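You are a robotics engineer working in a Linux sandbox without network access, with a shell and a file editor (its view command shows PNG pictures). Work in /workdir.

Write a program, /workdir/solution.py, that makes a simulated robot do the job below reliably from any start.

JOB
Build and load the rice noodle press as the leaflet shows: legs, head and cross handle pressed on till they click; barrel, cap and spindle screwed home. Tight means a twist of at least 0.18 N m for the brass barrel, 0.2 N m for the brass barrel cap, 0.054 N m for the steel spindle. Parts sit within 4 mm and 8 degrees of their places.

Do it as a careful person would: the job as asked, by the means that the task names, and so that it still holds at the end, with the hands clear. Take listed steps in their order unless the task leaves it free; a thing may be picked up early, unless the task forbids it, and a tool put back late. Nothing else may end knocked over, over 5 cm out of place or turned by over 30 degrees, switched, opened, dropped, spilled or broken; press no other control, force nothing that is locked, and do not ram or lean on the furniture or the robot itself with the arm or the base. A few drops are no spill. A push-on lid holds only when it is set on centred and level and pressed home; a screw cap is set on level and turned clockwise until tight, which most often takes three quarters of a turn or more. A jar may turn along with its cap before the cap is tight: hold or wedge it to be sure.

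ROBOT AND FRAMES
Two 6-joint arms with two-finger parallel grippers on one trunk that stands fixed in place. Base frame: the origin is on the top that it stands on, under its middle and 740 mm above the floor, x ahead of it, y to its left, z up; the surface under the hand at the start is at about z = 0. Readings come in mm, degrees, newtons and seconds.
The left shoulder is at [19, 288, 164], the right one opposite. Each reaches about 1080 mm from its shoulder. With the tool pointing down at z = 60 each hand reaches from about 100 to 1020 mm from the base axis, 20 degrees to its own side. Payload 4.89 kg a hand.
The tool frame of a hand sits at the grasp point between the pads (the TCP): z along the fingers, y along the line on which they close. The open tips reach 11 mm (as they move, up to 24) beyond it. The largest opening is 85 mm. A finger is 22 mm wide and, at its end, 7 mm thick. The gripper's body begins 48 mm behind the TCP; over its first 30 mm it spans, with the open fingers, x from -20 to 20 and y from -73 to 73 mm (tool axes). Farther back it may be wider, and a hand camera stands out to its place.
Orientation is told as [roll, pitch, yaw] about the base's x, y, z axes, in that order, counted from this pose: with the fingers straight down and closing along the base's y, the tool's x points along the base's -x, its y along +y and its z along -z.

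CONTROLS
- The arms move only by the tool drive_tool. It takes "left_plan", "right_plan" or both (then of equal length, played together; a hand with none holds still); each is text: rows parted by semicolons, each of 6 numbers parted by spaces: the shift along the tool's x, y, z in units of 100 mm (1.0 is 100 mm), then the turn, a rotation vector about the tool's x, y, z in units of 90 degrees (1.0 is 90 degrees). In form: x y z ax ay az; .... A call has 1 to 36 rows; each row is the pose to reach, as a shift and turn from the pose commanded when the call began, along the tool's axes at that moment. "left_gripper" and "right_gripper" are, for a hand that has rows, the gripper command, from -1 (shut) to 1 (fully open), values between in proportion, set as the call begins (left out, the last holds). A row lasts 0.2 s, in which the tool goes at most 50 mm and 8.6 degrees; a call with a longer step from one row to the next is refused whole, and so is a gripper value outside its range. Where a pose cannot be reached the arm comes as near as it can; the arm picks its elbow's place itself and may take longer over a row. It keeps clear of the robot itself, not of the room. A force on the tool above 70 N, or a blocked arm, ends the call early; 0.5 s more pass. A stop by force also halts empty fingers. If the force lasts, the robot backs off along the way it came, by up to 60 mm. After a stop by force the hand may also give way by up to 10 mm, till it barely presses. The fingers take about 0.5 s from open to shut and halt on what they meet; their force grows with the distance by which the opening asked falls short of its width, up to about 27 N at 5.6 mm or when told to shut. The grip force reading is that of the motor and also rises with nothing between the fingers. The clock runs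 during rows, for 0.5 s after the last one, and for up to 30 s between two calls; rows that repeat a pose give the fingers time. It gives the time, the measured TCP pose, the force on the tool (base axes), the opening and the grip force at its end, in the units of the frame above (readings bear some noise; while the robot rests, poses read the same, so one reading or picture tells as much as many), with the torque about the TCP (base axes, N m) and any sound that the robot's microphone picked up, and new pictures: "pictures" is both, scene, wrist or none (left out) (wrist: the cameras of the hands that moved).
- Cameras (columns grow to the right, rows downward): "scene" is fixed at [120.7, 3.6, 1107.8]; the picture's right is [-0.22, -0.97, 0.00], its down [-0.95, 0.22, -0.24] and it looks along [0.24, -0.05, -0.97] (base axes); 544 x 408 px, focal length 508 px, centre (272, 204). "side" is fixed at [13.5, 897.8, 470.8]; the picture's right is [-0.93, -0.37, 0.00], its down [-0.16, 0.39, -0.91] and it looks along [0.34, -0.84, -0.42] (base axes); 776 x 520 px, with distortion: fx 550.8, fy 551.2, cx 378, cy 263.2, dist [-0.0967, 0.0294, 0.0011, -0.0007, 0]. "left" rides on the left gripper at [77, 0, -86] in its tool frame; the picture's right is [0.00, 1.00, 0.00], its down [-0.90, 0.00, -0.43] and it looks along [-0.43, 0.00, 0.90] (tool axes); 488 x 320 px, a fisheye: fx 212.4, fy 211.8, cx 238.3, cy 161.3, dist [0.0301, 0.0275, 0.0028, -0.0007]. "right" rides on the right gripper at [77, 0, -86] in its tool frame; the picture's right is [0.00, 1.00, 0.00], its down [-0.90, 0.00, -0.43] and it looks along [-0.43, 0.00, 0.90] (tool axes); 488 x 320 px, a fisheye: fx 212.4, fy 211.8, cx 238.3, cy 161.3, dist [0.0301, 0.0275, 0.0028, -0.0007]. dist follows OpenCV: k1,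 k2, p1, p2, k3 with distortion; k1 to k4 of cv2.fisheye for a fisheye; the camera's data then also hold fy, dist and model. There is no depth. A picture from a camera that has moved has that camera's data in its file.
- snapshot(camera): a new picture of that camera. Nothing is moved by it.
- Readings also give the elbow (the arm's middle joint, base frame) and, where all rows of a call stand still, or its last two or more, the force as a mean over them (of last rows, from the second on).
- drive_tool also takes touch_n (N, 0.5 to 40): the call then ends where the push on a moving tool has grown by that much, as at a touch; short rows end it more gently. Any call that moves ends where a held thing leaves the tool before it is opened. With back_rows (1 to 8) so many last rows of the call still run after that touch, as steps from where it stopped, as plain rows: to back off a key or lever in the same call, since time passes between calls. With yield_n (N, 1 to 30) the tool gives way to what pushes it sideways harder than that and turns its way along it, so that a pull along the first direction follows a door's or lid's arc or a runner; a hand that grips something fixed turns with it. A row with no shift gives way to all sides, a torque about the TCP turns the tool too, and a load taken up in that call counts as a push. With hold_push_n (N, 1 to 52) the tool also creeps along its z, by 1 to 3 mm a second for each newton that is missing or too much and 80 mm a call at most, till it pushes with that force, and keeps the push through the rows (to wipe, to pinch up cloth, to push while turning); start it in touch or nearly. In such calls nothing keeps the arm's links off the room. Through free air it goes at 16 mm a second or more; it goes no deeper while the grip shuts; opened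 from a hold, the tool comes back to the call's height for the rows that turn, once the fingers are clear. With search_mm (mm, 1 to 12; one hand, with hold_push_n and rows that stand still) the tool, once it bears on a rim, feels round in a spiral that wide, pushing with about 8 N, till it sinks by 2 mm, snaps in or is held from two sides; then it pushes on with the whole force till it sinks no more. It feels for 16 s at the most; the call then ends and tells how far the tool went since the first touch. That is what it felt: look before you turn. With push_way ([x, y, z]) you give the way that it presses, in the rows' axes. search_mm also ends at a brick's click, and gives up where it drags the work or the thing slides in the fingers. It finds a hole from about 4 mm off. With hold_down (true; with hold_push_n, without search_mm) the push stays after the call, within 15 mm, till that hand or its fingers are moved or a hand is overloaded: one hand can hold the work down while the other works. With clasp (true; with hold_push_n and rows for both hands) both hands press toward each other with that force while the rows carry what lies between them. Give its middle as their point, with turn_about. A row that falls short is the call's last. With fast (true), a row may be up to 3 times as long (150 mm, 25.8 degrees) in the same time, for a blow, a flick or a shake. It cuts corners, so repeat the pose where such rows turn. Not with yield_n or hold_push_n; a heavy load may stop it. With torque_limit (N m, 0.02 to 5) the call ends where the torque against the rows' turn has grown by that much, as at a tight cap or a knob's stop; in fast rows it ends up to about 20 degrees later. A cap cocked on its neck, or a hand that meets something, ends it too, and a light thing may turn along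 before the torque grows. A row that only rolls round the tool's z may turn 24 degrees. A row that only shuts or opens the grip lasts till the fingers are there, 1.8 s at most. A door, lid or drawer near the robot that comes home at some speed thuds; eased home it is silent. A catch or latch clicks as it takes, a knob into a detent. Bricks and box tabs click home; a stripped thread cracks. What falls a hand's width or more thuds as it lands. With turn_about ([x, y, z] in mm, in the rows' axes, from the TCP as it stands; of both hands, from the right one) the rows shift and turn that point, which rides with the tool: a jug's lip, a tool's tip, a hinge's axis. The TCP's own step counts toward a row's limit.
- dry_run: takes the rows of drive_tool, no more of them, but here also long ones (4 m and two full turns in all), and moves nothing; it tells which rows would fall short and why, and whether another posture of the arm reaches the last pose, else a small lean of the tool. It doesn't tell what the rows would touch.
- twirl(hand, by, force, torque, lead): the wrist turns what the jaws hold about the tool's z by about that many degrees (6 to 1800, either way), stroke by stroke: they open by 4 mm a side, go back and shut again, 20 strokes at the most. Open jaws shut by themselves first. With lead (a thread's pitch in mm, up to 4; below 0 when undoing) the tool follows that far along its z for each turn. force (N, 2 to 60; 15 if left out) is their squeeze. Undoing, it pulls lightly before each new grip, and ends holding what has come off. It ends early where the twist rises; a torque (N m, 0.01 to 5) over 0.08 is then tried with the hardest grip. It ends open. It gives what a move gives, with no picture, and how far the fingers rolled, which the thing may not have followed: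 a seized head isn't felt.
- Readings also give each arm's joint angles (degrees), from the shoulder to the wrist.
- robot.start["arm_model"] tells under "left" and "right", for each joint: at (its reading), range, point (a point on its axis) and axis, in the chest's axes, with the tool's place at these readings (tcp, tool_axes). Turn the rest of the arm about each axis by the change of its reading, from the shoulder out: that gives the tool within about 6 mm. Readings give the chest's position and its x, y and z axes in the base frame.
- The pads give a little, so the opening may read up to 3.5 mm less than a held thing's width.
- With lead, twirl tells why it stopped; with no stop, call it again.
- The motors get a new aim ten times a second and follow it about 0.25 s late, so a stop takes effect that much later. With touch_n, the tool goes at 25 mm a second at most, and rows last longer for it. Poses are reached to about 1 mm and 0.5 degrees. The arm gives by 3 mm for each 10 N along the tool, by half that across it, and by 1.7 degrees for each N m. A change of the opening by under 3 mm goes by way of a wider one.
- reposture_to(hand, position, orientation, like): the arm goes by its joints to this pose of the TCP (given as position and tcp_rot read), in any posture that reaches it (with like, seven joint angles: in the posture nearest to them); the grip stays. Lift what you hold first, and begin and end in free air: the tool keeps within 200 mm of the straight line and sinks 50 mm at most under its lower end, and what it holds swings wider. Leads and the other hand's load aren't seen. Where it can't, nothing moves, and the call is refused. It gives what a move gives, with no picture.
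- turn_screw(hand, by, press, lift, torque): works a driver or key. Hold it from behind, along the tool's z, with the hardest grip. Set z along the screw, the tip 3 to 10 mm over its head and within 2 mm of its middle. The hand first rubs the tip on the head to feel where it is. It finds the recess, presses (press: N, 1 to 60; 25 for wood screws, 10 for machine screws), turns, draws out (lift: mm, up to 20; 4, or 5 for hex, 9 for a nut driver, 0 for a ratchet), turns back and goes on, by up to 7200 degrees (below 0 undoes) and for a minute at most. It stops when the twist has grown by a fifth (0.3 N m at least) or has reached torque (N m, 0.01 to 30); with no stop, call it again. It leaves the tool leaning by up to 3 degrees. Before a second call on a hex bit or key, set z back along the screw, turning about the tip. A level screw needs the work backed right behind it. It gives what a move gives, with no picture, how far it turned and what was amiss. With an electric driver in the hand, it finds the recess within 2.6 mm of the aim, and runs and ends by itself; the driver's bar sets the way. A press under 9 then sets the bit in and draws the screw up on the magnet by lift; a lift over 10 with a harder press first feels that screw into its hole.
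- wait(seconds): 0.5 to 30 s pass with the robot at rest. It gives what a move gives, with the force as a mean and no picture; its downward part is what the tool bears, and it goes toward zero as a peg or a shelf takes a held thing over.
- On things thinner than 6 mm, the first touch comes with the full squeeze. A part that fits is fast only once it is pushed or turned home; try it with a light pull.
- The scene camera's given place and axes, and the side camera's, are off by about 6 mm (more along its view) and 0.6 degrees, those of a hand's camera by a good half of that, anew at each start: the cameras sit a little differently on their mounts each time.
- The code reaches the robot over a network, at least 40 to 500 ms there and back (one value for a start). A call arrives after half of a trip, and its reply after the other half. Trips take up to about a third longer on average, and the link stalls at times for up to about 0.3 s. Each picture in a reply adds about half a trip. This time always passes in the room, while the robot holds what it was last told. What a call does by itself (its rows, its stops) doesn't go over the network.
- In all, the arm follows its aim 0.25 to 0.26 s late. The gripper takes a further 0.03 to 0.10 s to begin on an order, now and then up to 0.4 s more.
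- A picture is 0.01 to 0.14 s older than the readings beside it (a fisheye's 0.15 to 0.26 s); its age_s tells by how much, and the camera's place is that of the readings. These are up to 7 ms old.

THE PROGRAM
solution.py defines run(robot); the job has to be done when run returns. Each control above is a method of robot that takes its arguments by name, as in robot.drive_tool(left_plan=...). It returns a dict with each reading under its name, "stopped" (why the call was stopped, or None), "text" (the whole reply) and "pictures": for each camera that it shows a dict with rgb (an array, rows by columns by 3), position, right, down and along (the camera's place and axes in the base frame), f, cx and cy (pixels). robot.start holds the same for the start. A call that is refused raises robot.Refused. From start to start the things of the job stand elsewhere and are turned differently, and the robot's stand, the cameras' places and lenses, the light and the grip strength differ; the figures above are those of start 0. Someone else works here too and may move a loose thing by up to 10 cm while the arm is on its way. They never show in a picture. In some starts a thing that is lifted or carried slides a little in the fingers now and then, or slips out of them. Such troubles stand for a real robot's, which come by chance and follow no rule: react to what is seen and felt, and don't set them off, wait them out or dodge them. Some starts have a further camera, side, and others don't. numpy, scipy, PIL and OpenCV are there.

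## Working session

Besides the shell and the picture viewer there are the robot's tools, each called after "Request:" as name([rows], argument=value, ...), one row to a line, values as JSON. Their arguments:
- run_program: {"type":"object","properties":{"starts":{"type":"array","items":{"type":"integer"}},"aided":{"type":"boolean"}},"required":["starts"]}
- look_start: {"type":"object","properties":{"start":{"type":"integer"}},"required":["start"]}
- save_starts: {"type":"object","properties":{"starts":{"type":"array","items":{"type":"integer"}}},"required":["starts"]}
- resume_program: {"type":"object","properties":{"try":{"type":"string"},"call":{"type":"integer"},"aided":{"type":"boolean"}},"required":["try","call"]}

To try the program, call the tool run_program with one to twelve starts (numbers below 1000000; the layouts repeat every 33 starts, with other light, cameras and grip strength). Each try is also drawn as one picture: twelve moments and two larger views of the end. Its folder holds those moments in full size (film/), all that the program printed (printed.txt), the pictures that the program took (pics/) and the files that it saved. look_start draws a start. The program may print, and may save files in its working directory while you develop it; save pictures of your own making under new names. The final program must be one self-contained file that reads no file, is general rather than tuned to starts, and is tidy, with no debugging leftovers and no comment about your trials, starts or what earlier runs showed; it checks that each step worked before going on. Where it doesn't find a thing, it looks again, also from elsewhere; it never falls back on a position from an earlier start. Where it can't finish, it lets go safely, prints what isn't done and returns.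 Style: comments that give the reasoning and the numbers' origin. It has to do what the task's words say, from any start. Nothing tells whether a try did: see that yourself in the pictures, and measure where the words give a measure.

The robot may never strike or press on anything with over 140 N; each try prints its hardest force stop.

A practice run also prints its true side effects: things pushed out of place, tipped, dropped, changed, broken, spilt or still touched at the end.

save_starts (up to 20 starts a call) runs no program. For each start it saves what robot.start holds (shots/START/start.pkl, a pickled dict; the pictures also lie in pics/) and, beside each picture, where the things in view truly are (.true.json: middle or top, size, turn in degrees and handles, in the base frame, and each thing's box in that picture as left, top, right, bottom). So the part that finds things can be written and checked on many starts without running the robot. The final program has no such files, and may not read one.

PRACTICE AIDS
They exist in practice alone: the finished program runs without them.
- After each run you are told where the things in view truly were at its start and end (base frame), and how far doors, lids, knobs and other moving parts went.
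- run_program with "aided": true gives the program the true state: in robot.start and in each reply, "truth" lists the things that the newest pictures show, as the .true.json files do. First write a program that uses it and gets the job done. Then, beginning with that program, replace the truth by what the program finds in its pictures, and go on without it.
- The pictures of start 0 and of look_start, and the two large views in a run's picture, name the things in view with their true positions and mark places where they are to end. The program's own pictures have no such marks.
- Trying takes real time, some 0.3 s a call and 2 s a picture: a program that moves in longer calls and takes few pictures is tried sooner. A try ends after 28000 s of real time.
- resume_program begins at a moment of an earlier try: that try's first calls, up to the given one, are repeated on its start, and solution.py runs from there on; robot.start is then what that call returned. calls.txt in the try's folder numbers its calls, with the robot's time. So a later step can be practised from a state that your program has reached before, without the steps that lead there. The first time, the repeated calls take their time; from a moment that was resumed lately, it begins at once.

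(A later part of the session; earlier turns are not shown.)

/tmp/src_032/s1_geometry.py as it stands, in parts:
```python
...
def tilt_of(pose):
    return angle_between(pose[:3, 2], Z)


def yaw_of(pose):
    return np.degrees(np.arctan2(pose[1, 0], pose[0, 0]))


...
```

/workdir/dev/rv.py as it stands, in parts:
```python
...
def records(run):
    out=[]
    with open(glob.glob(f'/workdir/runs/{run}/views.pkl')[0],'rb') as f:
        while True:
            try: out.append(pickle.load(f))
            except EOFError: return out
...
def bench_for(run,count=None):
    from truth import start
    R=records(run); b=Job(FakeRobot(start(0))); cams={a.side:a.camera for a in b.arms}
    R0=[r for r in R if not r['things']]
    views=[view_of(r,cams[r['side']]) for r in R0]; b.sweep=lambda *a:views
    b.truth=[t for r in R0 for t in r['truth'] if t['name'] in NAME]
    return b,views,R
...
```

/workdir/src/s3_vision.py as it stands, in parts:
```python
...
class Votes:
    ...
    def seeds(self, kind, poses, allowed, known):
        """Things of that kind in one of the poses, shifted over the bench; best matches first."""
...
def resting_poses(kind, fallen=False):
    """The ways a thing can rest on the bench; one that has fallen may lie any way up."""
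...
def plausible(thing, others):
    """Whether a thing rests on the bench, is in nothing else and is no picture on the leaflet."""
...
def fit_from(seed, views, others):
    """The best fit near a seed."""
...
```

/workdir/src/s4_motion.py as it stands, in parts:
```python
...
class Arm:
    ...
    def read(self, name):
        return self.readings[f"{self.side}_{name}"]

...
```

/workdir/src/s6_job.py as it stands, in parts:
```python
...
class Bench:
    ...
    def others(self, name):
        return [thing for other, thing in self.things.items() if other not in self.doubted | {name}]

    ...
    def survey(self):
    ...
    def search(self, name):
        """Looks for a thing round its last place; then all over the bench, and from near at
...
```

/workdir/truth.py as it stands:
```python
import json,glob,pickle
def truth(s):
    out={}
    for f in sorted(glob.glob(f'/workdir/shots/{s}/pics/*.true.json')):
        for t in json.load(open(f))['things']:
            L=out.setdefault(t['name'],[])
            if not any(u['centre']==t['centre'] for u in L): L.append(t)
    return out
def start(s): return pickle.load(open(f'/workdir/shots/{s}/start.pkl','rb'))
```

```bash
cd /workdir; cat src/s3_vision.py
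```

```text
# ---------------------------------------------------------------------------------- seeing

# Colour classes: mean and spread of log(R/G), log(B/G) and log(G), each less the table's value.
COLOURS = {
    "table": ((0.00, -0.01, -0.10), (0.035, 0.035, 0.35)),
    "board": ((0.37, -0.22, 0.00), (0.05, 0.05, 0.35)),
    "green": ((-0.16, -0.02, -0.55), (0.07, 0.05, 0.30)),
    "brass": ((0.42, -0.70, -0.20), (0.14, 0.22, 0.50)),
    "brown": ((0.49, -0.20, -0.55), (0.05, 0.07, 0.35)),
    "pale": ((0.19, 0.04, 0.10), (0.06, 0.07, 0.55)),
    "sheen": ((0.06, 0.01, 0.20), (0.035, 0.035, 0.25)),
    "dark": ((0.15, 0.03, -1.60), (0.08, 0.08, 0.35)),
}
CLASSES = list(COLOURS)
PIXEL = 1 / 212.0  # the angle that a pixel of a hand camera spans
FAINT_EDGE = 0.06  # relative change per pixel; the wood's grain and the noise give half of it
EDGE_NOISE = 1.5  # pixels; well over one edge's scatter, as neighbouring lines err alike


class Camera:
    """What is learnt about a hand camera: the error of its mount and the table's colour in it."""

    def __init__(self):
        self.error = np.eye(4)
        self.play = np.diag([4, 4, 4, 0.4, 0.4, 0.4])
        self.table = None


class View:
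    """One picture of a hand camera, with the robot's own shape as it stood."""

    def __init__(self, picture, camera, spheres):
        self.camera, self.picture = camera, picture
        self.given = shift(picture["position"])
        axes = np.array([picture[name] for name in ("right", "down", "along")], float).T
        self.given[:3, :3] = Rotation.from_matrix(axes).as_matrix()
        self.rgb = np.asarray(picture["rgb"], np.float32) + 6
        self.chances = None
        self.robot_depth = np.full(self.rgb.shape[:2], 9999, np.float32)
        depths = np.linalg.norm(spheres[:, :3] - self.eye, axis=1)
        columns, rows, _ = self.project(spheres[:, :3])
        for k in np.argsort(-depths):
            size = 1.08 * np.arcsin(min(1, spheres[k, 3] / depths[k])) / PIXEL
            cv2.circle(self.robot_depth, (int(columns[k]), int(rows[k])), int(size + 1), depths[k], -1)

    @property
    def pose(self):
        return self.given @ self.camera.error

    @property
    def eye(self):
        return self.pose[:3, 3]

    def project(self, points):
        """Pixel columns and rows, and whether they lie within the lens's image circle."""
        x, y, z = np.moveaxis(apply(inverse(self.pose), points), -1, 0)
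        lens, aside = self.picture, np.hypot(x, y) + 1e-9
        angle = np.minimum(np.arctan2(aside, z), 1.5)
        bent = angle * np.polyval([*lens["dist"][::-1], 1], angle ** 2) / aside
        column, row = lens["cx"] + lens["f"] * bent * x, lens["cy"] + lens["fy"] * bent * y
        height, width = self.rgb.shape[:2]
        inside = (angle < 1.09) & (abs(2 * column - width) < width - 6) \
            & (abs(2 * row - height) < height - 6)
        return column.astype(np.float32), row.astype(np.float32), inside

    def sample(self, image, points):
        column, row, inside = self.project(points)
        shape = (-1, column.shape[-1])
        values = cv2.remap(image, column.reshape(shape), row.reshape(shape), cv2.INTER_LINEAR,
                           borderMode=cv2.BORDER_REPLICATE)
        return values.reshape(column.shape + image.shape[2:]), inside

    def sees(self, points, things=()):
        """Which points lie in the picture, hidden neither by the robot nor by one of the things."""
        column, row, free = self.project(points)
        rays = points - self.eye
        length = np.linalg.norm(rays, axis=-1)
        free[free] = self.robot_depth[row[free].astype(int), column[free].astype(int)] > length[free]
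        for thing in things:
            if free.any():
                free[free] = thing.first_hit(self.eye, rays[free]) > 1 - 1.5 / length[free]
        return free

    def log_colours(self):
        red, green, blue = np.log(cv2.GaussianBlur(self.rgb, (0, 0), 0.7)).transpose(2, 0, 1)
        return np.dstack([red - green, blue - green, green])

    def bench_colours(self):
        x, y = np.meshgrid(np.arange(100, 700, 8.0), np.arange(-520, 460, 8.0))
        points = np.dstack([x, y, 0 * x])
        return self.sample(self.log_colours(), points)[0][self.sees(points)]

    def classes(self):
        """For each pixel, the chance of each colour class, out of 255."""
        if self.chances is None:
            bench, table = self.bench_colours(), self.camera.table.copy()
            same = bench[np.abs(bench - table)[:, :2].max(1) < 0.04]
            if len(same) > 100:
                table[2] = np.median(same[:, 2])
            colours = (self.log_colours() - table).astype(np.float32)
            odds = [(1 + (((colours - mean) / spread) ** 2).sum(-1) / 8) ** -5.5 / np.prod(spread)
                    for mean, spread in np.array(list(COLOURS.values()), np.float32)]
            self.chances = (255 * np.array(odds) / (np.sum(odds, 0) + 1)).round().astype(np.uint8)
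            # Where wood and green blur into each other, a thin pale seam arises.
            pale = self.chances[CLASSES.index("pale")]
            pale[:] = cv2.morphologyEx(pale, cv2.MORPH_OPEN, np.ones((3, 3)))
        return self.chances


def learn_table_colour(views):
    """The table is the largest even patch among the greener half of what lies on the bench."""
    colours = np.vstack([view.bench_colours() for view in views])
    greener = colours[colours[:, 0] < np.percentile(colours[:, 0], 50)][::7]
    alike = np.abs(greener[:, None, :2] - greener[::20, :2]).max(-1) < 0.025
    views[0].camera.table = np.median(greener[alike[:, alike.sum(0).argmax()]], 0)


class Scan:
    """How likely an edge is, on short lines across a thing's outline, out to reach pixels."""

    def __init__(self, thing, view, others, reach):
        scale = np.linalg.norm(thing.centre - view.eye) * PIXEL
        points, out, tangents, border, colours = thing.outline(
            view.eye, max(2.5 * scale, thing.radius / 25))
        keep = view.sees(points, others)
        self.points, self.out, self.border = points[keep], out[keep], border[keep]
        self.thing, self.view, self.count, self.share = thing, view, keep.sum(), keep.mean()
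        if not self.count:
            return
        self.scale = np.linalg.norm(self.points - view.eye, axis=1) * PIXEL
        self.offsets = np.arange(-reach, reach + 0.1, 0.5)
        across = self.scale[:, None] * self.out
        line = self.points[:, None] + across[:, None] * self.offsets[:, None]
        aside = (self.scale[:, None] * tangents[keep])[:, None]
        rgb, inside = view.sample(view.rgb, np.array([line - aside, line, line + aside]))
        rgb = rgb.mean(0)
        change = ndimage.gaussian_filter1d(rgb, 1.0, 1, 1) / ndimage.gaussian_filter1d(rgb, 8, 1)
        light = change.mean(-1)
        # A change of hue counts threefold, as a shadow's edge has none.
        edge = 2 * np.sqrt(light ** 2 + 9 * ((change - light[..., None]) ** 2).sum(-1)) + 1e-6
        crest = (edge / ndimage.maximum_filter1d(edge, 5, 1)) ** 12
        column, row, _ = view.project(line)
        shades = [colours[keep][:, None]]
        if thing.kind == "dough":  # down in the barrel it lies in deep shade
            shades.append(CLASSES.index("dark"))
        own = sum(ndimage.map_coordinates(view.classes(), np.broadcast_arrays(shade, row, column),
                                          float, order=1, mode="nearest") for shade in shades) / 255
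        self.contrast = ndimage.correlate1d(own, np.r_[[0.25] * 4, 0, 0, 0, [-0.25] * 4], 1)
        tint = np.where(self.border[:, None], 0.4 + 0.6 * np.clip(self.contrast, 0, 1), 0.6)
        self.odds = inside.all(0) * crest * tint * edge ** 2 / (edge ** 2 + FAINT_EDGE ** 2)

    def slopes(self, pivot):
        """How many pixels each line's edge moves for a mm of shift or a degree of turn."""
        turning = np.radians(np.cross(self.points - pivot, self.out))
        return np.hstack([self.out, turning]) / self.scale[:, None]

    def evidence(self, blur):
        """The log odds that the edge lies at each offset rather than anywhere on its line."""
        odds = ndimage.gaussian_filter1d(self.odds, 2 * blur, 1) + 0.03
        return np.log(odds / odds.mean(1, keepdims=True)) \
            + 0.5 * self.border[:, None] * self.contrast


def scans_of(thing, views, others, reach):
    near = [other for other in others if other is not thing
            and np.linalg.norm(other.centre - thing.centre) < other.radius + thing.radius + 80]
    scans = [Scan(thing, view, near, reach) for view in views]
    return [scan for scan in scans if scan.count > 5]


def moved(pose, pivot, step):
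    return shift(pivot + step[:3]) @ turn(step[3:]) @ shift(-pivot) @ pose


def rate(thing, views, others=()):
    """Sets the thing's score: the mean evidence along its outline, and its weight: their sum."""
    values = [scan.evidence(0.6)[:, len(scan.offsets) // 2] for scan in scans_of(thing, views, others, 7)]
    values = np.concatenate(values + [np.zeros(10)])
    thing.score, thing.weight = values.mean(), values.sum()
    return thing.score


def slide(thing, views, others, steps, reach=12):
    """Moves the thing by the one of the steps (shift, turn) that the pictures bear out best."""
    total = np.zeros(len(steps))
    for scan in scans_of(thing, views, others, reach):
        evidence = np.pad(scan.evidence(1.0), ((0, 0), (1, 1)))
        places = np.rint(2 * (scan.slopes(thing.centre) @ steps.T + reach) + 1).astype(int)
        total += np.take_along_axis(evidence, np.clip(places, 0, evidence.shape[1] - 1), 1).sum(0)
    thing.pose = moved(thing.pose, thing.centre, steps[total.argmax()])
    return total.max()


def grid(x=0, y=0, z=0, yaw=0, step=2.0):
    """Steps for slide, out to so many mm and degrees."""
    spans = [np.arange(-(span // step), span // step + 1) * step for span in (x, y, z, 0, 0, yaw)]
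    return np.array(list(itertools.product(*spans)))


def adjust(things, views, others=(), cameras=(), blurs=(2.0, 1.0, 0.6)):
    """Least squares on the edges for the things' poses and the cameras' mounts. Each line's edge
    is the mean of its odds under a bell that narrows from round to round. A thing's play, the
    spreads of its six freedoms as columns, says how far it may stray from where it began."""
    bodies = [*things, *cameras]
    begun = [body.error if body in cameras else body.pose for body in bodies]
    for blur in blurs:
        scans = [scan for thing in things
                 for scan in scans_of(thing, views, [*things, *others], 2 + 2.5 * blur)]
        if not scans:
            return
        slopes = np.zeros((sum(scan.count for scan in scans), len(bodies), 6))
        for scan, end in zip(scans, np.cumsum([scan.count for scan in scans])):
            rows, view = slice(end - scan.count, end), scan.view
            slopes[rows, bodies.index(scan.thing)] = scan.slopes(scan.thing.centre)
            if view.camera in cameras:
                slopes[rows, bodies.index(view.camera)] = \
                    -scan.slopes(view.eye) @ np.kron(np.eye(2), view.pose[:3, :3])
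        slopes = slopes.reshape(len(slopes), -1)
        odds, offsets = np.vstack([scan.odds for scan in scans]), scans[0].offsets
        strayed, spread = [], np.zeros((6 * len(bodies),) * 2)
        for k, (body, first) in enumerate(zip(bodies, begun)):
            if body in cameras:
                strayed += [*body.error[:3, 3], *turn_of(body.error)]
            else:
                change = body.pose @ inverse(first)
                strayed += [*body.centre - apply(inverse(change), body.centre), *turn_of(change)]
            spread[6 * k:6 * k + 6, 6 * k:6 * k + 6] = body.play @ body.play.T + 1e-6 * np.eye(6)
        stiffness, step = np.linalg.inv(spread), np.zeros(6 * len(bodies))
        for width in np.geomspace(blur, 0.6 * blur + 0.15, 8):
            near = odds * np.exp(-0.5 * ((offsets - (slopes @ step)[:, None]) / width) ** 2)
            found = near.sum(1) + 1e-9
            weighted = slopes.T * (found / (found + 0.3)) / EDGE_NOISE ** 2
            step = np.linalg.solve(weighted @ slopes + stiffness,
                                   weighted @ (near @ offsets / found) - stiffness @ strayed)
        for body, part in zip(bodies, step.reshape(-1, 6)):
            if body in cameras:
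                body.error = body.error @ shift(part[:3]) @ turn(part[3:])
            else:
                body.pose = moved(body.pose, body.centre, part)


# ---------------------------------------------------------------------------------- finding

class Votes:
    """A grid of points over the bench, and how well the views agree on a colour at each."""

    def __init__(self, views, low, high, step):
        self.views, self.step = views, step
        x, y, self.heights = map(np.arange, low, high, (step, step, 1.5 * step))
        self.points = np.stack(np.meshgrid(self.heights, x, y, indexing="ij"), -1)[..., (1, 2, 0)]
        self.pixels = np.zeros((len(views), *self.points.shape[:3]), np.int32)  # 0 where unseen
        for (k, view), (level, points) in itertools.product(enumerate(views), enumerate(self.points)):
            column, row, _ = view.project(points)
            self.pixels[k, level] = view.sees(points) * (np.rint(row) * view.rgb.shape[1] + np.rint(column))

    def of(self, colour, known=()):
        """The votes for a colour. Pixels that the known things account for speak neither for nor
        against it, and count for little. The geometric mean carves away what only one line of
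        sight supports."""
        rims = [apply(thing.pose @ solid.pose, solid.edges(1e4 * X, 6.0)[0])
                for thing in known for solid in thing.solids if solid.colour == colour]
        total, count = 0.5 * np.log(0.25), 0.5
        for view, pixels in zip(self.views, self.pixels):
            chances = view.classes()[CLASSES.index(colour)] / np.float32(255)
            explained = np.zeros_like(chances)
            for column, row, inside in map(view.project, rims):
                if inside.any():
                    hull = cv2.convexHull(np.c_[column, row].round().astype(np.int32))
                    cv2.polylines(cv2.fillConvexPoly(explained, hull, 1), [hull], True, 1, 4)
            weights = (1 - 0.75 * explained).ravel()
            weights[0] = 0
            logs = np.log(0.15 + np.where(explained, 0.1, chances)).ravel() * weights
            total, count = total + logs[pixels], count + weights[pixels]
        return (np.exp(total / count) - 0.15).astype(np.float32)

    def match(self, thing, votes):
        """For each place on the bench: the votes inside the thing less those round it."""
        span = self.step * np.arange(-(thing.radius // self.step) - 4, thing.radius // self.step + 5)
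        points = np.stack(np.meshgrid(self.heights, span, span, indexing="ij"), -1)[..., (1, 2, 0)]
        points[..., :2] += thing.centre[:2]
        distance = thing.distance(points, 3.7 * self.step)
        inside = distance < 0.6 * self.step
        if thing.kind in ("leg", "spindle"):  # their sides mirror the bench; only the tops are pale
            inside[:-2] &= ~inside[2:]
        around = (distance > 1.7 * self.step) & (distance < 3.7 * self.step)
        around &= inside.any((1, 2), keepdims=True)
        pattern = inside / (inside.sum() + 1e-9) - around / (around.sum() + 1e-9)
        return sum(cv2.filter2D(votes[level], -1, pattern[level], borderType=cv2.BORDER_REPLICATE)
                   for level in np.flatnonzero(pattern.any((1, 2))))

    def seeds(self, kind, poses, allowed, known):
        """Things of that kind in one of the poses, shifted over the bench; best matches first."""
        things = [Thing(kind, pose) for pose in poses]
        votes = self.of(SHAPES[kind][-1 if kind == "handle" else 0].colour, known)
        matches = np.array([self.match(thing, votes) for thing in things]) * allowed
        for _ in range(10):
            k, i, j = np.unravel_index(matches.argmax(), matches.shape)
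            if matches[k, i, j] < 0.04:
                return
            place = self.points[0, i, j]
            yield Thing(kind, shift((place - things[k].centre) * (X + Y)) @ poses[k])
            alike = [angle_between(pose[:3, 2], poses[k][:3, 2]) < 40 for pose in poses]
            near = np.linalg.norm(self.points[0] - place, axis=-1) < 0.8 * things[k].radius
            matches *= 1 - np.outer(alike, near).reshape(matches.shape)


# How far a part leans with one side on a board's edge: 12 mm over most of its foot's width.
LEANS = {"dish": 16, "head": 7, "disc": 18, "barrel": 16, "dough": 25, "piston": 28, "cap": 16}
POST_LEVELS = {"disc": 20, "handle": 19, "leg": 14}
ROLLERS = ("barrel", "dough", "piston", "leg", "spindle")
# A true fit scores 0.5 to 1.4, one on some other thing 0.3 at the most, one on nothing about 0.
FAIR_SCORE, POOR_SCORE, NO_SCORE = 0.4, 0.3, 0.16


def levels_of(kind):
    return (0,) if kind in FIXTURES else {0, 12, POST_LEVELS.get(kind, 0)}


def lowest(thing):
    return thing.surface(4.0)[:, 2].min()


def resting_poses(kind, fallen=False):
    """The ways a thing can rest on the bench; one that has fallen may lie any way up."""
    if kind in FIXTURES:
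        return [turn(yaw * Z) for yaw in ((0,) if kind == "base" else range(-24, 25, 4))]
    yaws = {"head": range(0, 120, 8), "handle": range(0, 180, 12)}.get(kind, (0,))
    turns = [turn(yaw * Z) for yaw in yaws]
    if fallen and kind in ("dish", "head", "cap", "handle", "spindle"):
        turns += [upright @ turn(180 * X) for upright in turns]
    if kind in ROLLERS or kind == "handle" and fallen:
        # The spindle lies on its knob and its tip, 9 degrees off the level.
        turns += [turn(yaw * Z) @ turn((81 if kind == "spindle" else 90) * X)
                  for yaw in range(0, 360 if kind in ("spindle", "handle") else 180, 15)]
    return [shift(0, 0, level - lowest(Thing(kind, pose))) @ pose for pose in turns
            for level in (levels_of(kind) if tilt_of(pose) < 1 else (0, 12))]


def nearest_views(thing, views, count):
    probes = thing.centre + 0.4 * thing.radius * np.array([X, -X, Y, -Y, 0 * Z])
    views = [view for view in views if view.sees(probes).sum() >= 3]
    return sorted(views, key=lambda view: np.linalg.norm(view.eye - thing.centre))[:count]


def refine(thing, views, others, blurs=(2.0, 1.0, 0.6)):
    """Fits a thing on the bench. One that may stand flat there is fitted so, which is finer."""
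    thing.play = FLAT if thing.kind in FIXTURES else LOOSE
    adjust([thing], views, others, blurs=blurs)
    rate(thing, views, others)
    if thing.kind in FIXTURES or tilt_of(thing.pose) > 25:
        return
    for level in sorted(levels_of(thing.kind), key=lambda level: abs(level - thing.pose[2, 3]))[:2]:
        flat = Thing(thing.kind, shift(*thing.centre[:2], level) @ turn(yaw_of(thing.pose) * Z))
        adjust([flat], views, others, blurs=blurs[-2:])
        boards = [other for other in others if "board" in other.kind]
        sunk = level == 0 and any(b.distance(flat.surface(4.0)).min() < -2.5 for b in boards)
        borne = level == 0 or any(b.distance(flat.pose[None, :3, 3])[0] < 6 for b in boards)
        if borne and not sunk and rate(flat, views, others) > 0.8 * thing.score:
            thing.pose, thing.play, thing.score, thing.weight = flat.pose, FLAT, flat.score, flat.weight
            return


def variants(seed):
    """What the colours don't tell apart: the base's turn, a part's lean or which end is which."""
    steps = [0 * Z]
    if seed.kind == "base":
        steps = [yaw * Z for yaw in range(0, 120, 8)]
    elif seed.kind in LEANS and abs(seed.pose[2, 2]) > 0.9:
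        steps += [LEANS[seed.kind] * heading(angle) for angle in range(0, 360, 45)]
    elif seed.kind in ROLLERS and abs(seed.pose[2, 2]) < 0.5:
        steps += [yaw * Z for yaw in (-12, 12) + (180,) * (seed.kind == "spindle")]
    return [Thing(seed.kind, moved(seed.pose, seed.centre, np.r_[0, 0, 0, step])) for step in steps]


def plausible(thing, others):
    """Whether a thing rests on the bench, is in nothing else and is no picture on the leaflet."""
    points = thing.surface(4.0)
    for other in others:
        apart = np.linalg.norm(other.centre - thing.centre) / min(other.radius, thing.radius, 40)
        if (other.distance(points) < -4).mean() > 0.1 or apart < 0.7 and other.kind not in FIXTURES \
                or other.kind == "leaflet" and other.distance(thing.centre[None])[0] < 7:
            return False
    return -4 < points[:, 2].min() < 26


def fit_from(seed, views, others):
    """The best fit near a seed."""
    near, fixture = nearest_views(seed, views, 4), seed.kind in FIXTURES
    steps = grid(10, 10, 0, 4) if fixture else grid(6, 6, 6, 4 * (seed.kind in ("head", "handle")))
    tries = variants(seed)
    if seed.kind == "dish":  # a leaning bowl's votes are up to 20 mm off its middle
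        for thing in tries:
            slide(thing, near[:2], others, grid(18, 18, 6, 0, 3.0), 22)
    tries = sorted(tries, key=lambda thing: -slide(thing, near[:2], others, steps))[:2]
    for thing in tries:
        refine(thing, near, others, (4.0,) * fixture + (2.0, 1.0, 0.6))
        thing.views = list(views)
    return max(tries, key=lambda thing: thing.weight)


def find(kind, votes, others, allowed=True, fallen=False, least=FAIR_SCORE):
    """The thing of that kind that the views bear out best, or None. After a fair fit, only
    other postures at the same place are still tried."""
    best = None
    for seed in votes.seeds(kind, resting_poses(kind, fallen), allowed, others):
        fair = best is not None and best.score > least + 0.1
        if fair and (kind in FIXTURES or np.linalg.norm(seed.centre - best.centre) > 15):
            continue
        thing = fit_from(seed, votes.views, others)
        if thing.score > least and plausible(thing, others) and (not best or thing.weight > best.weight):
            best = thing
    return best


def socket_darkness(handle, view):
    """By how much the place of the handle's socket is darker than the brass all round it."""
    if handle.pose[:3, 2] @ unit(handle.centre - view.eye) < 0.4:
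        return -np.inf
    ring = heading(np.arange(0, 360, 30))
    light = view.sample(view.log_colours(), apply(handle.pose, [2 * ring, 7.7 * ring]))[0][..., 2]
    return np.percentile(light[1], 25) - np.median(light[0])


def table_edges(views):
    """The y of the table's right and left edges: where its colour ends along most of its depth."""
    votes = Votes(views, (130, -860, 0), (450, 860, 1), 5)
    green = np.percentile(votes.of("table")[0], 75, axis=0) > 0.3
    y = votes.points[0, 0, :, 1][ndimage.binary_opening(green, np.ones(4))]
    return y.min(initial=-520.0), y.max(initial=480.0)
```

```bash
cd /workdir; cat dev/rv.py; cat dev/survey_test.py; cat runs/033_start31/notes.txt | cut -c1-900
```

```text
# load the looks of a run (views.pkl) for offline replays
import sys,glob,pickle,time,os
exec(open('/workdir/dev/ds.py').read().replace("s[123]*","s[123456]*"))
def records(run):
    out=[]
    with open(glob.glob(f'/workdir/runs/{run}/views.pkl')[0],'rb') as f:
        while True:
            try: out.append(pickle.load(f))
            except EOFError: return out
def view_of(r,cam=None):
    if cam is None: cam=Camera(); cam.error=r['error']; cam.table=r['table']
    v=View(r['pic'],cam,np.zeros((1,4))+[0,0,5000,1]); v.robot_depth=r['depth'].astype(np.float32); v.n=r['n']; v.rec=r; return v
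def things_of(r): return {n:Thing(k,p) for n,(k,p) in r['things'].items()}
class FakeRobot:
    def __init__(s,st): s.start=st
def bench_for(run,count=None):
    from truth import start
    R=records(run); b=Job(FakeRobot(start(0))); cams={a.side:a.camera for a in b.arms}
    R0=[r for r in R if not r['things']]
    views=[view_of(r,cams[r['side']]) for r in R0]; b.sweep=lambda *a:views
    b.truth=[t for r in R0 for t in r['truth'] if t['name'] in NAME]
    return b,views,R
def err(th,truth):
    c=[t for t in truth if NAME.get(t['name'])==th.kind]
    if not c: return np.full(3,np.nan)
    cen=lambda t:np.array(t['centre'])-(18*heading(t['yaw']+90) if th.kind=='head' else 0)
    return min((th.centre-cen(t) for t in c),key=np.linalg.norm)
sys.path.insert(0,'/workdir')
def job_at(run,k=-1):
    "a Job with the things as recorded at look k"
    from truth import start
    R=records(run); r=R[k] if k<0 else next(x for x in R if x['n']==k); b=Job(FakeRobot(start(0))); b.things.update(things_of(r))
    w=open(f'/workdir/runs/{run}/notes.txt').read().split('survey ')[1].split(); b.room.right_edge,b.room.left_edge=float(w[0]),float(w[1])
    return b,r
np.set_printoptions(precision=1,suppress=True,linewidth=170)
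exec(open('/workdir/dev/rv.py').read())
runs=sys.argv[1:]
for run in runs:
    b,views,R=bench_for(run); t0=time.process_time(); b.survey(); out=[]
    for n,t in b.things.items():
        e=err(t,b.truth)
        if n!='leaflet' and (np.linalg.norm(e[:2])>2 or t.score<.5 or t.play is LOOSE): out.append(f'{n} {e.round(1)} s{t.score:.2f} t{tilt_of(t.pose):.0f}')
    print(run,'%.0fs'%(time.process_time()-t0),'doubted',b.doubted,'; '.join(out),flush=True)
[0|0] TORTURE {'leg 1': (2, 0.7213595730777123), 'cap': (2, 0.6379746677794913)}
[36|68] survey -520.0 480.0 doubted {'head'} [array([-1.5,  2.6,  0.1,  0.2, -0. ,  0.2]), array([-5.7,  3.2, -1.8, -0.2,  0.1,  0.2])] leaflet [570.   7. 132.] 0.68; base [296.  68.  10.] 0.90; left board [302. 353.  12.] 1.11; right board [ 285. -205.   17.] 1.17; leg 1 [386. 257.  50.] 0.66; leg 2 [391. 327.  50.] 0.66; leg 3 [396. 396.  50.] 0.55; disc [ 186. -125.   23.] 0.85; handle [ 285. -260.   26.] 0.99; dish [491. 367.   9.] 1.08; barrel [ 93. -70.  34.] 0.99; cap [ 319. -137.   23.] 0.91; piston [ 186. -377.   13.] 1.26; dough [ 399. -313.   29.] 1.20; spindle [408. -73.  32.] 0.80
[36|68] SEARCH head
[108|267] RAISE the head is nowhere to be seen
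[109|288] END real 1009 cpu 137 rss 414 vm
```

```bash
cd /workdir; cat src/s5_planning.py
```

```text
# ---------------------------------------------------------------------------------- planning

# width: between the pads. holds: heights on the part for the grip's middle, each with how far the
# tips reach past it. seat: the foot's height in the finished press; rim: where it first could
# touch its mate. symmetry: the turns that leave it in its place (15 stands for any).
Part = namedtuple("Part", "width holds seat rim mate symmetry")
BAR_HOLDS, BAR_WIDTH = ((30, 4), (-30, 4)), 13.2  # along the handle's bar, should it lie on its side
PARTS = {
    "leg": Part(17.0, ((50, 14), (42, 6), (42, 3)), 11.0, 21.0, "base", 15),
    "dish": Part(0.0, ((14, 5), (15.5, 4)), 10.0, 13.0, "base", 15),
    "head": Part(60.4, ((17, 6),), 73.0, 80.0, "base", 120),
    "disc": Part(50.0, ((4, 2.7),), 80.0, 96.0, "head", 15),
    "barrel": Part(50.3, ((54, 10), (42, 8), (34, 4), (26, 8)), 86.0, 96.0, "head", 15),
    "dough": Part(36.4, ((26, 5), (21, 4), (17, 3)), 86.0, 154.0, "barrel", 15),
    "piston": Part(40.4, ((20, 6), (17, 4), (13, 3)), 120.0, 154.0, "barrel", 15),
    "cap": Part(59.8, ((8, 5), (9.5, 3.5), (11.3, 2.5)), 145.5, 154.0, "barrel", 15),
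    "spindle": Part(22.8, ((47, 6), (47, 3.5)), 147.0, 167.5, "cap", 15),
    "handle": Part(22.0, ((9, 6), *BAR_HOLDS), 201.0, 211.0, "spindle", 60),
}
# pitch in mm; turns from where it begins to where it is home; tight: the job's figure in N m;
# squeeze: by how many mm the fingers are told to shut past the part. At 4.8 N for each mm they
# slip at about twice the job's figure, which spares the thread.
Thread = namedtuple("Thread", "pitch turns tight squeeze")
THREADS = {"barrel": Thread(2.0, 3, 0.18, 4.5), "cap": Thread(2.0, 3, 0.2, 8.0),
           "spindle": Thread(5.0, 4, 0.054, 3.7)}
REVERSIBLE = ("leg", "disc", "dough", "piston")  # alike at both ends
CLICKERS = ("leg", "head", "handle")
SUNK = ("disc", "dough", "piston")  # their seats lie deeper in the press than the fingers can go
DISH_WALL = 34.0  # its slope from the upright; it is too wide for the hand and is pinched there
GAPE, HOVER, SHOVE, FIRST_STROKE = 16.0, 70.0, 45.0, 72.0

Grasp = namedtuple("Grasp", "hold azimuth tilt flip")
Plan = namedtuple("Plan", "arm grasp place cost")


def grasp_pose(kind, grasp):
    """The tool's pose in the part's frame: closing square to the axis, tilted about that line."""
    height, bite = grasp.hold
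    frame = turn(grasp.azimuth * Z) @ shift(0, 0, height)
    if grasp.hold in BAR_HOLDS:
        frame = shift(0, 0, 9) @ turn(90 * Y) @ frame
    if kind == "dish":
        frame = frame @ shift(0, 33.5 + height * np.tan(np.radians(DISH_WALL)), 0) @ turn(-DISH_WALL * X)
    return frame @ turn(grasp.tilt * Y) @ DOWN @ turn(grasp.flip * Z) \
        @ shift(0, 0, bite - tip_reach(PARTS[kind].width))


def let_go_height(kind, tool):
    """How high the part's foot is when it is let go in the press; tool is in the part's frame."""
    part = PARTS[kind]
    if kind in SUNK:
        hand = hand_spheres(part.width)
        return part.rim + 1 - (apply(tool, hand[:, :3])[:, 2] - hand[:, 3]).min()
    return part.seat + (THREADS[kind].pitch * THREADS[kind].turns if kind in THREADS else 0)


def ways_cost(arm, ways, opening, skip=(), margin=2.0):
    """A cost for each list of tool poses: infinite if one is out of reach or touches something,
    and growing as the hand comes near things, the room or the joints' ends."""
    costs, solved = np.full(len(ways), np.inf), {}
    for k, way in enumerate(ways):
        rows = list(itertools.takewhile(lambda row: row is not None,
                                        (solve_arm(arm.side, pose) for pose in way)))
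        if len(rows) == len(way) and np.abs(np.diff(rows, axis=0)).max(initial=0) < 60:
            solved[k] = rows
    if solved:
        rows = np.array(list(solved.values()))
        slack, things, _ = (value.reshape(rows.shape[:2]).min(1) for value in arm.clearance(
            rows.reshape(-1, 6), opening, skip, planning=True))
        ends = np.minimum(rows - JOINT_LOW, JOINT_HIGH - rows).min((1, 2))
        cost = 4 * np.maximum(0, margin + 5 - things) + np.maximum(0, 12 - slack) \
            + 2 * np.maximum(0, 8 - ends) + 0.02 * np.abs(rows[:, 0, 5])
        costs[list(solved)] = np.where((slack > 1) & (things > margin), cost, np.inf)
    return costs


def pick_costs(arm, name, tools):
    """Coming down open round the part, shutting, and lifting it."""
    width = PARTS[arm.room.things[name].kind].width
    costs = ways_cost(arm, [[tool @ shift(0, 0, -back) for back in (0, 15, 35, HOVER)]
                            for tool in tools], width + GAPE)
    if name == "head":  # the fingers must not meet a spoke as they shut
        costs[np.isinf(ways_cost(arm, [[tool] for tool in tools], width + 6))] = np.inf
    free = np.flatnonzero(np.isfinite(costs))
    lifts = [[shift(0, 0, up) @ tools[k] for up in (0, 40, 90)] for k in free]
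    costs[free] = np.maximum(costs[free], ways_cost(arm, lifts, width, (name,), 1.5))
    return costs


def place_costs(arm, name, places, tool, in_press):
    """Coming down on the places with the part, opening and backing off."""
    kind, ways = arm.room.things[name].kind, []
    for place in places:
        down = shift(0, 0, let_go_height(kind, tool) - PARTS[kind].seat if in_press else 0) @ place
        above = 50 + (PARTS[kind].rim - down[2, 3] if in_press else 0)
        ways.append([shift(0, 0, max(above, 45)) @ down @ tool, down @ tool])
        if in_press and kind == "spindle":  # only its thread holds it up, so it is started at once
            ways[-1] += [down @ turn(-share * FIRST_STROKE * Z) @ tool for share in (0.5, 1)]
        ways[-1].append(ways[-1][-1] @ shift(0, 0, -45))
    return ways_cost(arm, ways, PARTS[kind].width + 10, (name,), -1 if kind in SUNK else 0.5)


def plan_move(arms, name, places, in_press, shunned=()):
    """The cheapest arm and grasp that take the part from where it is to one of the places."""
    thing = arms[0].room.things[name]
    kind, part, best, known = thing.kind, PARTS[thing.kind], Plan(None, None, None, np.inf), {}
    options = []
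    for arm, hold, tilt, flip in itertools.product(
            arms, part.holds, range(-135, 136, 15), (0, 180) if kind == "dish" else (0,)):
        reach = np.linalg.norm(thing.centre - SHOULDER * MIRROR[arm.side])
        cost = 60 + abs(abs(tilt) - 90) if hold in BAR_HOLDS else abs(tilt) + 8 * part.holds.index(hold)
        cost += max(0, reach - 450) / 15
        options.append((cost + 40 * shunned.count((arm.side, tilt)), arm, hold, tilt, flip))
    for cost, arm, hold, tilt, flip in sorted(options, key=lambda option: option[0]):
        if cost >= best.cost:
            break
        grasps = [Grasp(hold, azimuth, tilt, flip)
                  for azimuth in range(0, 360, 180 if kind == "handle" and hold not in BAR_HOLDS else 15)]
        if in_press and (abs(tilt) > 90 or kind in SUNK and part.rim + (4 if kind == "disc" else -4)
                         < let_go_height(kind, grasp_pose(kind, grasps[0]))):
            continue
        tools = [thing.pose @ grasp_pose(kind, grasp) for grasp in grasps]
        picks = cost + pick_costs(arm, name, tools)
        picks += [0.2 * angle_between(tool[:3, 2], -Z) for tool in tools]
        for k in np.argsort(picks):
            if picks[k] >= best.cost:
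                break
            tool = grasp_pose(kind, grasps[k])
            keys = [(arm.side, hold, *np.rint(4 * (place @ tool)[:3].ravel())) for place in places]
            new = [j for j, key in enumerate(keys) if key not in known]
            known.update(zip([keys[j] for j in new],
                             place_costs(arm, name, [places[j] for j in new], tool, in_press)))
            totals = [picks[k] + known[key] + 0.02 * turn_between(tools[k], place @ tool)
                      for key, place in zip(keys, places)]
            if min(totals) < best.cost:
                best = Plan(arm, grasps[k], places[np.argmin(totals)], min(totals))
    return best


def handy_spot(thing):
    """The nearest point of the line along which both hands can lean any way."""
    return np.array([360, np.clip(thing.centre[1], -220, 220), 0])


def free_spots(room, name):
    """Level places on the table or a board with room for the part and the hand, handiest first."""
    thing = room.things[name]
    spots = np.array(list(itertools.product(range(240, 500, 20), range(-400, 401, 20), (0.0, 12.0))))
    ring = np.vstack([0 * Z, heading(np.arange(0, 360, 30))])
    size = np.hypot(*thing.high[:2]) * 0.8 if tilt_of(thing.pose) < 45 else thing.radius
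    under = (spots[:, None] + (size + 8) * ring).reshape(-1, 1, 3)
    level = np.abs(room.thing_distance(under + 6 * Z, np.zeros(1), (name,)) - 6) < 1
    around = spots[:, None] + np.vstack([(size + 32) * ring, size / 2 * ring])
    roomy = (room.thing_distance(around + 22 * Z, np.zeros(1), (name,)) > 9) \
        & (room.fixed_distance(around + 22 * Z).min(1) > 30)
    spots = spots[level.reshape(len(spots), -1).all(1) & roomy]
    return spots[np.argsort(np.linalg.norm(spots - handy_spot(thing), axis=1))]


def handier_places(room, name):
    """Lists of poses for a part on free spots, the best first: upright; for one that lay on its
    top, leaning so that it falls on its foot or its side as it is let go; and as it is now."""
    thing = room.things[name]
    postures = [([np.eye(4)], 0), ([thing.pose], 0)]  # each with the room left for a finger under it
    if tilt_of(thing.pose) > 120:
        postures[1:1] = [([turn(55 * Y) @ turn(spin * Z) for spin in range(0, 360, 60)], 0),
                         ([turn(115 * X), turn(-115 * X)], 32)]
    for (poses, lift), spot in itertools.product(postures, free_spots(room, name)[:12:4]):
        parts = [Thing(thing.kind, pose) for pose in poses]
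        rests = [shift(-part.centre * (X + Y) + (lift - lowest(part)) * Z) @ part.pose for part in parts]
        yield [shift(spot) @ turn(yaw * Z) @ rest for rest in rests
               for yaw in range(0, 360, 15 if len(poses) == 1 else 30)]


def pointing_poses(point, opening, lean):
    """Tool poses that have the finger tips at a point and lean by so much, any way."""
    return [shift(point) @ turn(lean * heading(way)) @ turn(yaw * Z) @ DOWN
            @ shift(0, 0, -tip_reach(opening))
            for way in range(0, 360, 30 if lean else 360) for yaw in range(0, 360, 30)]


def plan_shove(arms, name):
    """An arm and the tool's poses before and after its shut fingers have pushed a part to where
    there is more room round it."""
    room = arms[0].room
    thing, aims = room.things[name], []
    rims, floor = thing.surface(4.0), lowest(thing)
    rings = np.vstack([size * (thing.radius + 10) * heading(np.arange(0, 360, 30)) for size in (0.7, 1, 1.3)])
    for way in heading(np.arange(0, 360, 20)):
        track = rims + np.arange(15, SHOVE + 1, 15)[:, None, None] * way + 4 * Z
        centre = thing.centre * (X + Y) + SHOVE * way
        if room.thing_distance(track, np.zeros(1), (name,)).min() > 1 \
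                and room.fixed_distance(track[-1]).min() > 10 \
                and foot_distance(centre) > min(foot_distance(thing.centre), 250):
            around = centre + (floor + 6) * Z + rings
            roomy = (room.thing_distance(around[:, None], np.zeros(1), (name,)) > 5).mean()
            aims.append((np.linalg.norm(centre - handy_spot(thing)) - 500 * roomy, way))
    for _, way in sorted(aims, key=lambda aim: aim[0]):
        behind = thing.centre * (X + Y) + way * (((rims - thing.centre) @ way).min() - 15)
        for lean, up, arm in itertools.product((0, 20, 40), (4, 9, 14), arms):
            starts = pointing_poses(behind + (floor + up) * Z, 0, lean)
            ends = [shift((SHOVE + 8) * way) @ start for start in starts]
            costs = ways_cost(arm, [[start, start @ shift(0, 0, -HOVER)] for start in starts], 0) \
                + ways_cost(arm, [[start, end, end @ shift(0, 0, -50)]
                                  for start, end in zip(starts, ends)], 0, (name,), 1.5)
            if np.isfinite(costs).any() and floor + up < rims[:, 2].max() - 1:
                return arm, starts[costs.argmin()], ends[costs.argmin()]
    raise Trouble(f"the {name} can't be got at where it is")
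```

```bash
cd /workdir; cat > /tmp/t31.py <<'E'
exec(open('/workdir/dev/rv.py').read())
R=records('033_start31'); print(len(R))
for r in R[:16]:
    for t in r['truth']:
        if 'head' in t['name'] and 'three' in t['name']: tt=t
print(tt)
b,views,R=bench_for('033_start31')
b.survey()
print(b.room.left_edge,b.room.right_edge,b.doubted)
votes,allowed=b.votes(views)
for seed in votes.seeds('head',resting_poses('head'),allowed,b.others('head')):
    th=fit_from(seed,views,b.others('head')); print(seed.centre,yaw_of(seed.pose),th.centre,'%.2f'%th.score,tilt_of(th.pose),plausible(th,b.others('head')))
print(b.things['left board'].pose)
E
python3 /tmp/t31.py; ls runs/033_start31 runs/033_start31/film | head -40
```

```text
48
{'name': 'three-armed press head', 'centre': [279.0, 487.0, 24.0], 'size': [149.0, 132.0, 23.0], 'yaw': 156.0, 'tilt': 0, 'foot_top_z': [12.0, 35.0]}
480.0 -520.0 {'head'}
[302.  488.   23.5] 24.0 [293.8 499.7   7. ] -0.09 10.090162918032792 False
[[  1.    0.1  -0.  302.5]
 [ -0.1   1.    0.  353.2]
 [  0.   -0.    1.   -0.4]
 [  0.    0.    0.    1. ]]
runs/033_start31:
calls.txt
film
film.png
log.txt
notes.txt
pics
printed.txt
solution.py
views.pkl

runs/033_start31/film:
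00_0s.png
01_13s.png
02_30s.png
03_46s.png
04_57s.png
05_102s.png
06_136s.png
07_156s.png
08_179s.png
09_213s.png
10_255s.png
11_288s.png
```

View /workdir/runs/033_start31/film.png

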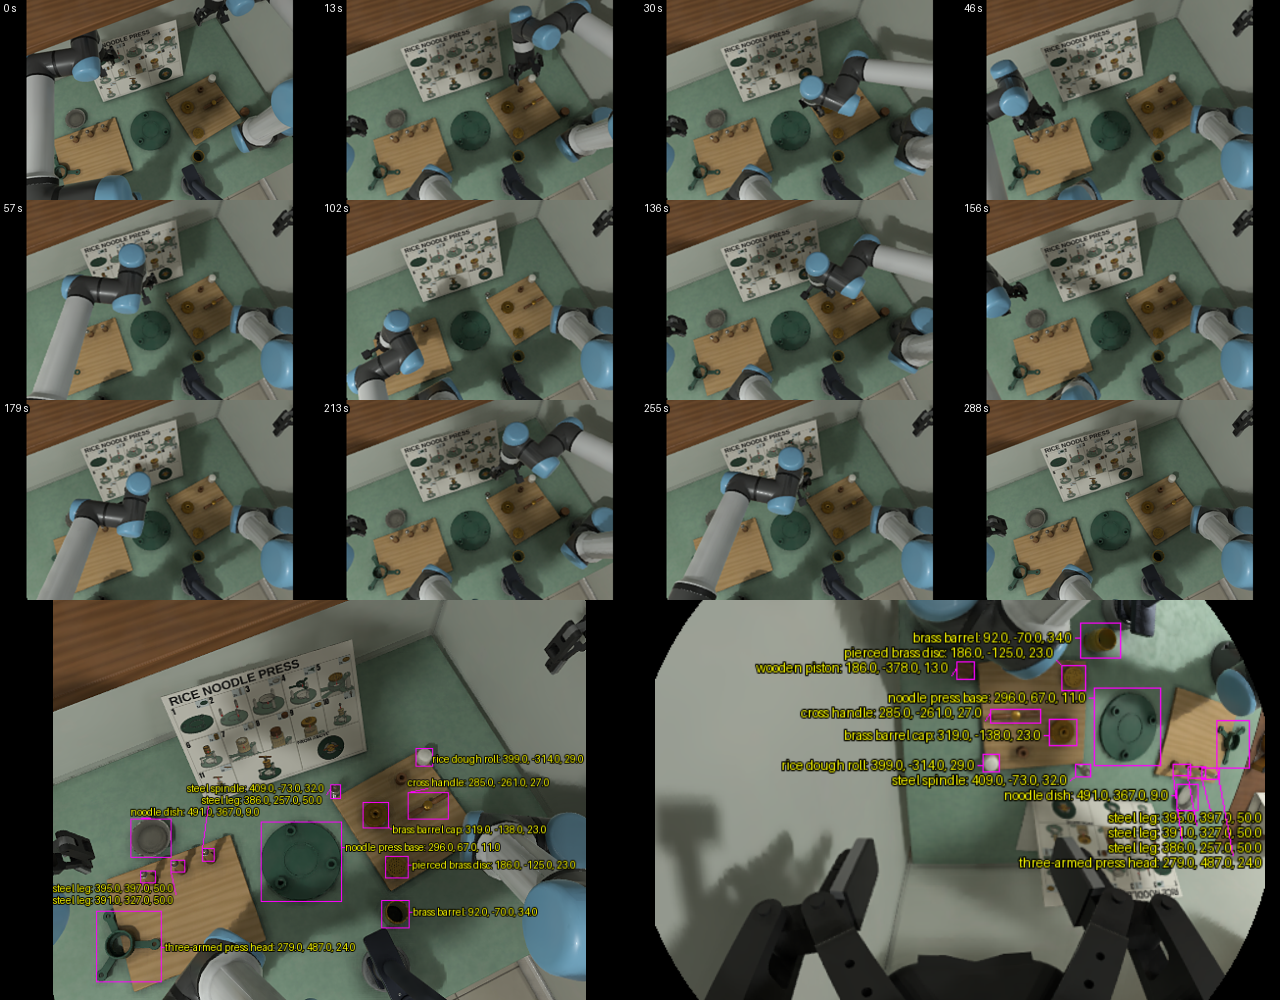

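```bash
cd /workdir; cat > /tmp/t.py <<'E'
import sys,glob,re; sys.path.insert(0,'/workdir')
from truth import *
edges={}
for f in glob.glob('runs/0[23]*/notes.txt'):
    s=int(re.search(r'start(\d+)',f).group(1))%33
    m=re.search(r'survey (\S+) (\S+)',open(f).read())
    if m: edges.setdefault(s,set()).add((m.group(1),m.group(2)))
for s in range(33):
    T=truth(s); ys=[(t['centre'][1],n) for n,l in T.items() for t in l if 'board' not in n and 'leaf' not in n]
    lb=[t for n,l in T.items() for t in l if 'frame board' in n or n=='left board']
    print(s,max(ys),min(ys),lb[0]['centre'][1] if lb else None,sorted(edges.get(s,[]))[:3])
E
python3 /tmp/t.py; grep -n "left_edge\|right_edge" src/*.py
```

```text
0 (386.0, 'three-armed press head') (-364.0, 'rice dough roll') 282.0 [('-570.0', '480.0')]
1 (215.0, 'steel leg') (-506.0, 'steel spindle') 166.0 [('-725.0', '480.0')]
2 (454.0, 'three-armed press head') (-353.0, 'rice dough roll') 314.0 [('-575.0', '480.0')]
3 (455.0, 'three-armed press head') (-324.0, 'wooden piston') None [('-520.0', '580.0'), ('-525.0', '580.0')]
4 (443.0, 'three-armed press head') (-365.0, 'brass barrel') 310.0 [('-570.0', '480.0')]
5 (459.0, 'three-armed press head') (-427.0, 'brass barrel cap') None [('-575.0', '550.0')]
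6 (406.0, 'three-armed press head') (-429.0, 'brass barrel cap') 304.0 [('-570.0', '500.0'), ('-570.0', '505.0')]
7 (471.0, 'three-armed press head') (-304.0, 'cross handle') None [('-580.0', '615.0')]
8 (368.0, 'three-armed press head') (-447.0, 'brass barrel') 289.0 [('-565.0', '480.0'), ('-565.0', '510.0')]
9 (405.0, 'three-armed press head') (-322.0, 'steel spindle') 318.0 [('-565.0', '480.0')]
10 (431.0, 'three-armed press head') (-395.0, 'steel spindle') 311.0 [('-575.0', '480.0')]
11 (246.0, 'three-armed press head') (-513.0, 'wooden piston') 165.0 [('-730.0', '480.0')]
12 (278.0, 'noodle dish') (-447.0, 'wooden piston') 228.0 [('-670.0', '480.0')]
13 (503.0, 'three-armed press head') (-296.0, 'rice dough roll') 361.0 [('-525.0', '480.0')]
14 (379.0, 'three-armed press head') (-384.0, 'wooden piston') 310.0 [('-565.0', '480.0')]
15 (257.0, 'steel leg') (-513.0, 'brass barrel cap') 202.0 [('-675.0', '480.0')]
16 (368.0, 'three-armed press head') (-454.0, 'wooden piston') None [('-625.0', '560.0')]
17 (449.0, 'three-armed press head') (-333.0, 'wooden piston') 322.0 [('-570.0', '480.0')]
18 (419.0, 'three-armed press head') (-442.0, 'brass barrel') 322.0 [('-570.0', '480.0')]
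19 (537.0, 'three-armed press head') (-351.0, 'brass barrel') 381.0 [('-520.0', '660.0')]
20 (395.0, 'noodle dish') (-371.0, 'steel spindle') 338.0 [('-580.0', '480.0')]
21 (425.0, 'three-armed press head') (-337.0, 'rice dough roll') 319.0 [('-575.0', '480.0')]
22 (385.0, 'three-armed press head') (-463.0, 'wooden piston') 237.0 [('-675.0', '480.0')]
23 (448.0, 'three-armed press head') (-358.0, 'brass barrel cap') 325.0 [('-565.0', '480.0')]
24 (410.0, 'three-armed press head') (-430.0, 'brass barrel') 330.0 [('-575.0', '480.0')]
25 (434.0, 'three-armed press head') (-409.0, 'brass barrel') 308.0 [('-565.0', '480.0')]
26 (413.0, 'three-armed press head') (-408.0, 'wooden piston') 296.0 [('-565.0', '520.0')]
27 (487.0, 'three-armed press head') (-311.0, 'steel spindle') 311.0 [('-575.0', '480.0')]
28 (403.0, 'three-armed press head') (-389.0, 'rice dough roll') None [('-570.0', '525.0'), ('-575.0', '605.0'), ('-575.0', '615.0')]
29 (384.0, 'three-armed press head') (-480.0, 'wooden piston') None [('-675.0', '500.0')]
30 (442.0, 'three-armed press head') (-400.0, 'brass barrel') 305.0 [('-570.0', '480.0')]
31 (487.0, 'three-armed press head') (-378.0, 'wooden piston') 353.0 [('-520.0', '480.0')]
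32 (430.0, 'three-armed press head') (-408.0, 'rice dough roll') 308.0 [('-575.0', '480.0')]
src/s4_motion.py:17:        self.right_edge, self.left_edge = -520.0, 620.0
src/s4_motion.py:23:        distance = np.minimum(y - self.right_edge + 10, BACK_WALL - x)
src/s4_motion.py:24:        distance = np.minimum(distance, np.maximum(self.left_edge + 70 - y,
src/s6_job.py:54:        low = np.maximum(centre - reach, (30, self.room.right_edge, 0))
src/s6_job.py:55:        high = np.minimum(centre + reach, (BACK_WALL, self.room.left_edge + 80, 0))
src/s6_job.py:60:            * (places[..., 1] < self.room.left_edge + 10) * (foot_distance(places) > FOOT_RADIUS)
src/s6_job.py:66:        self.room.right_edge, self.room.left_edge = table_edges(views)
```

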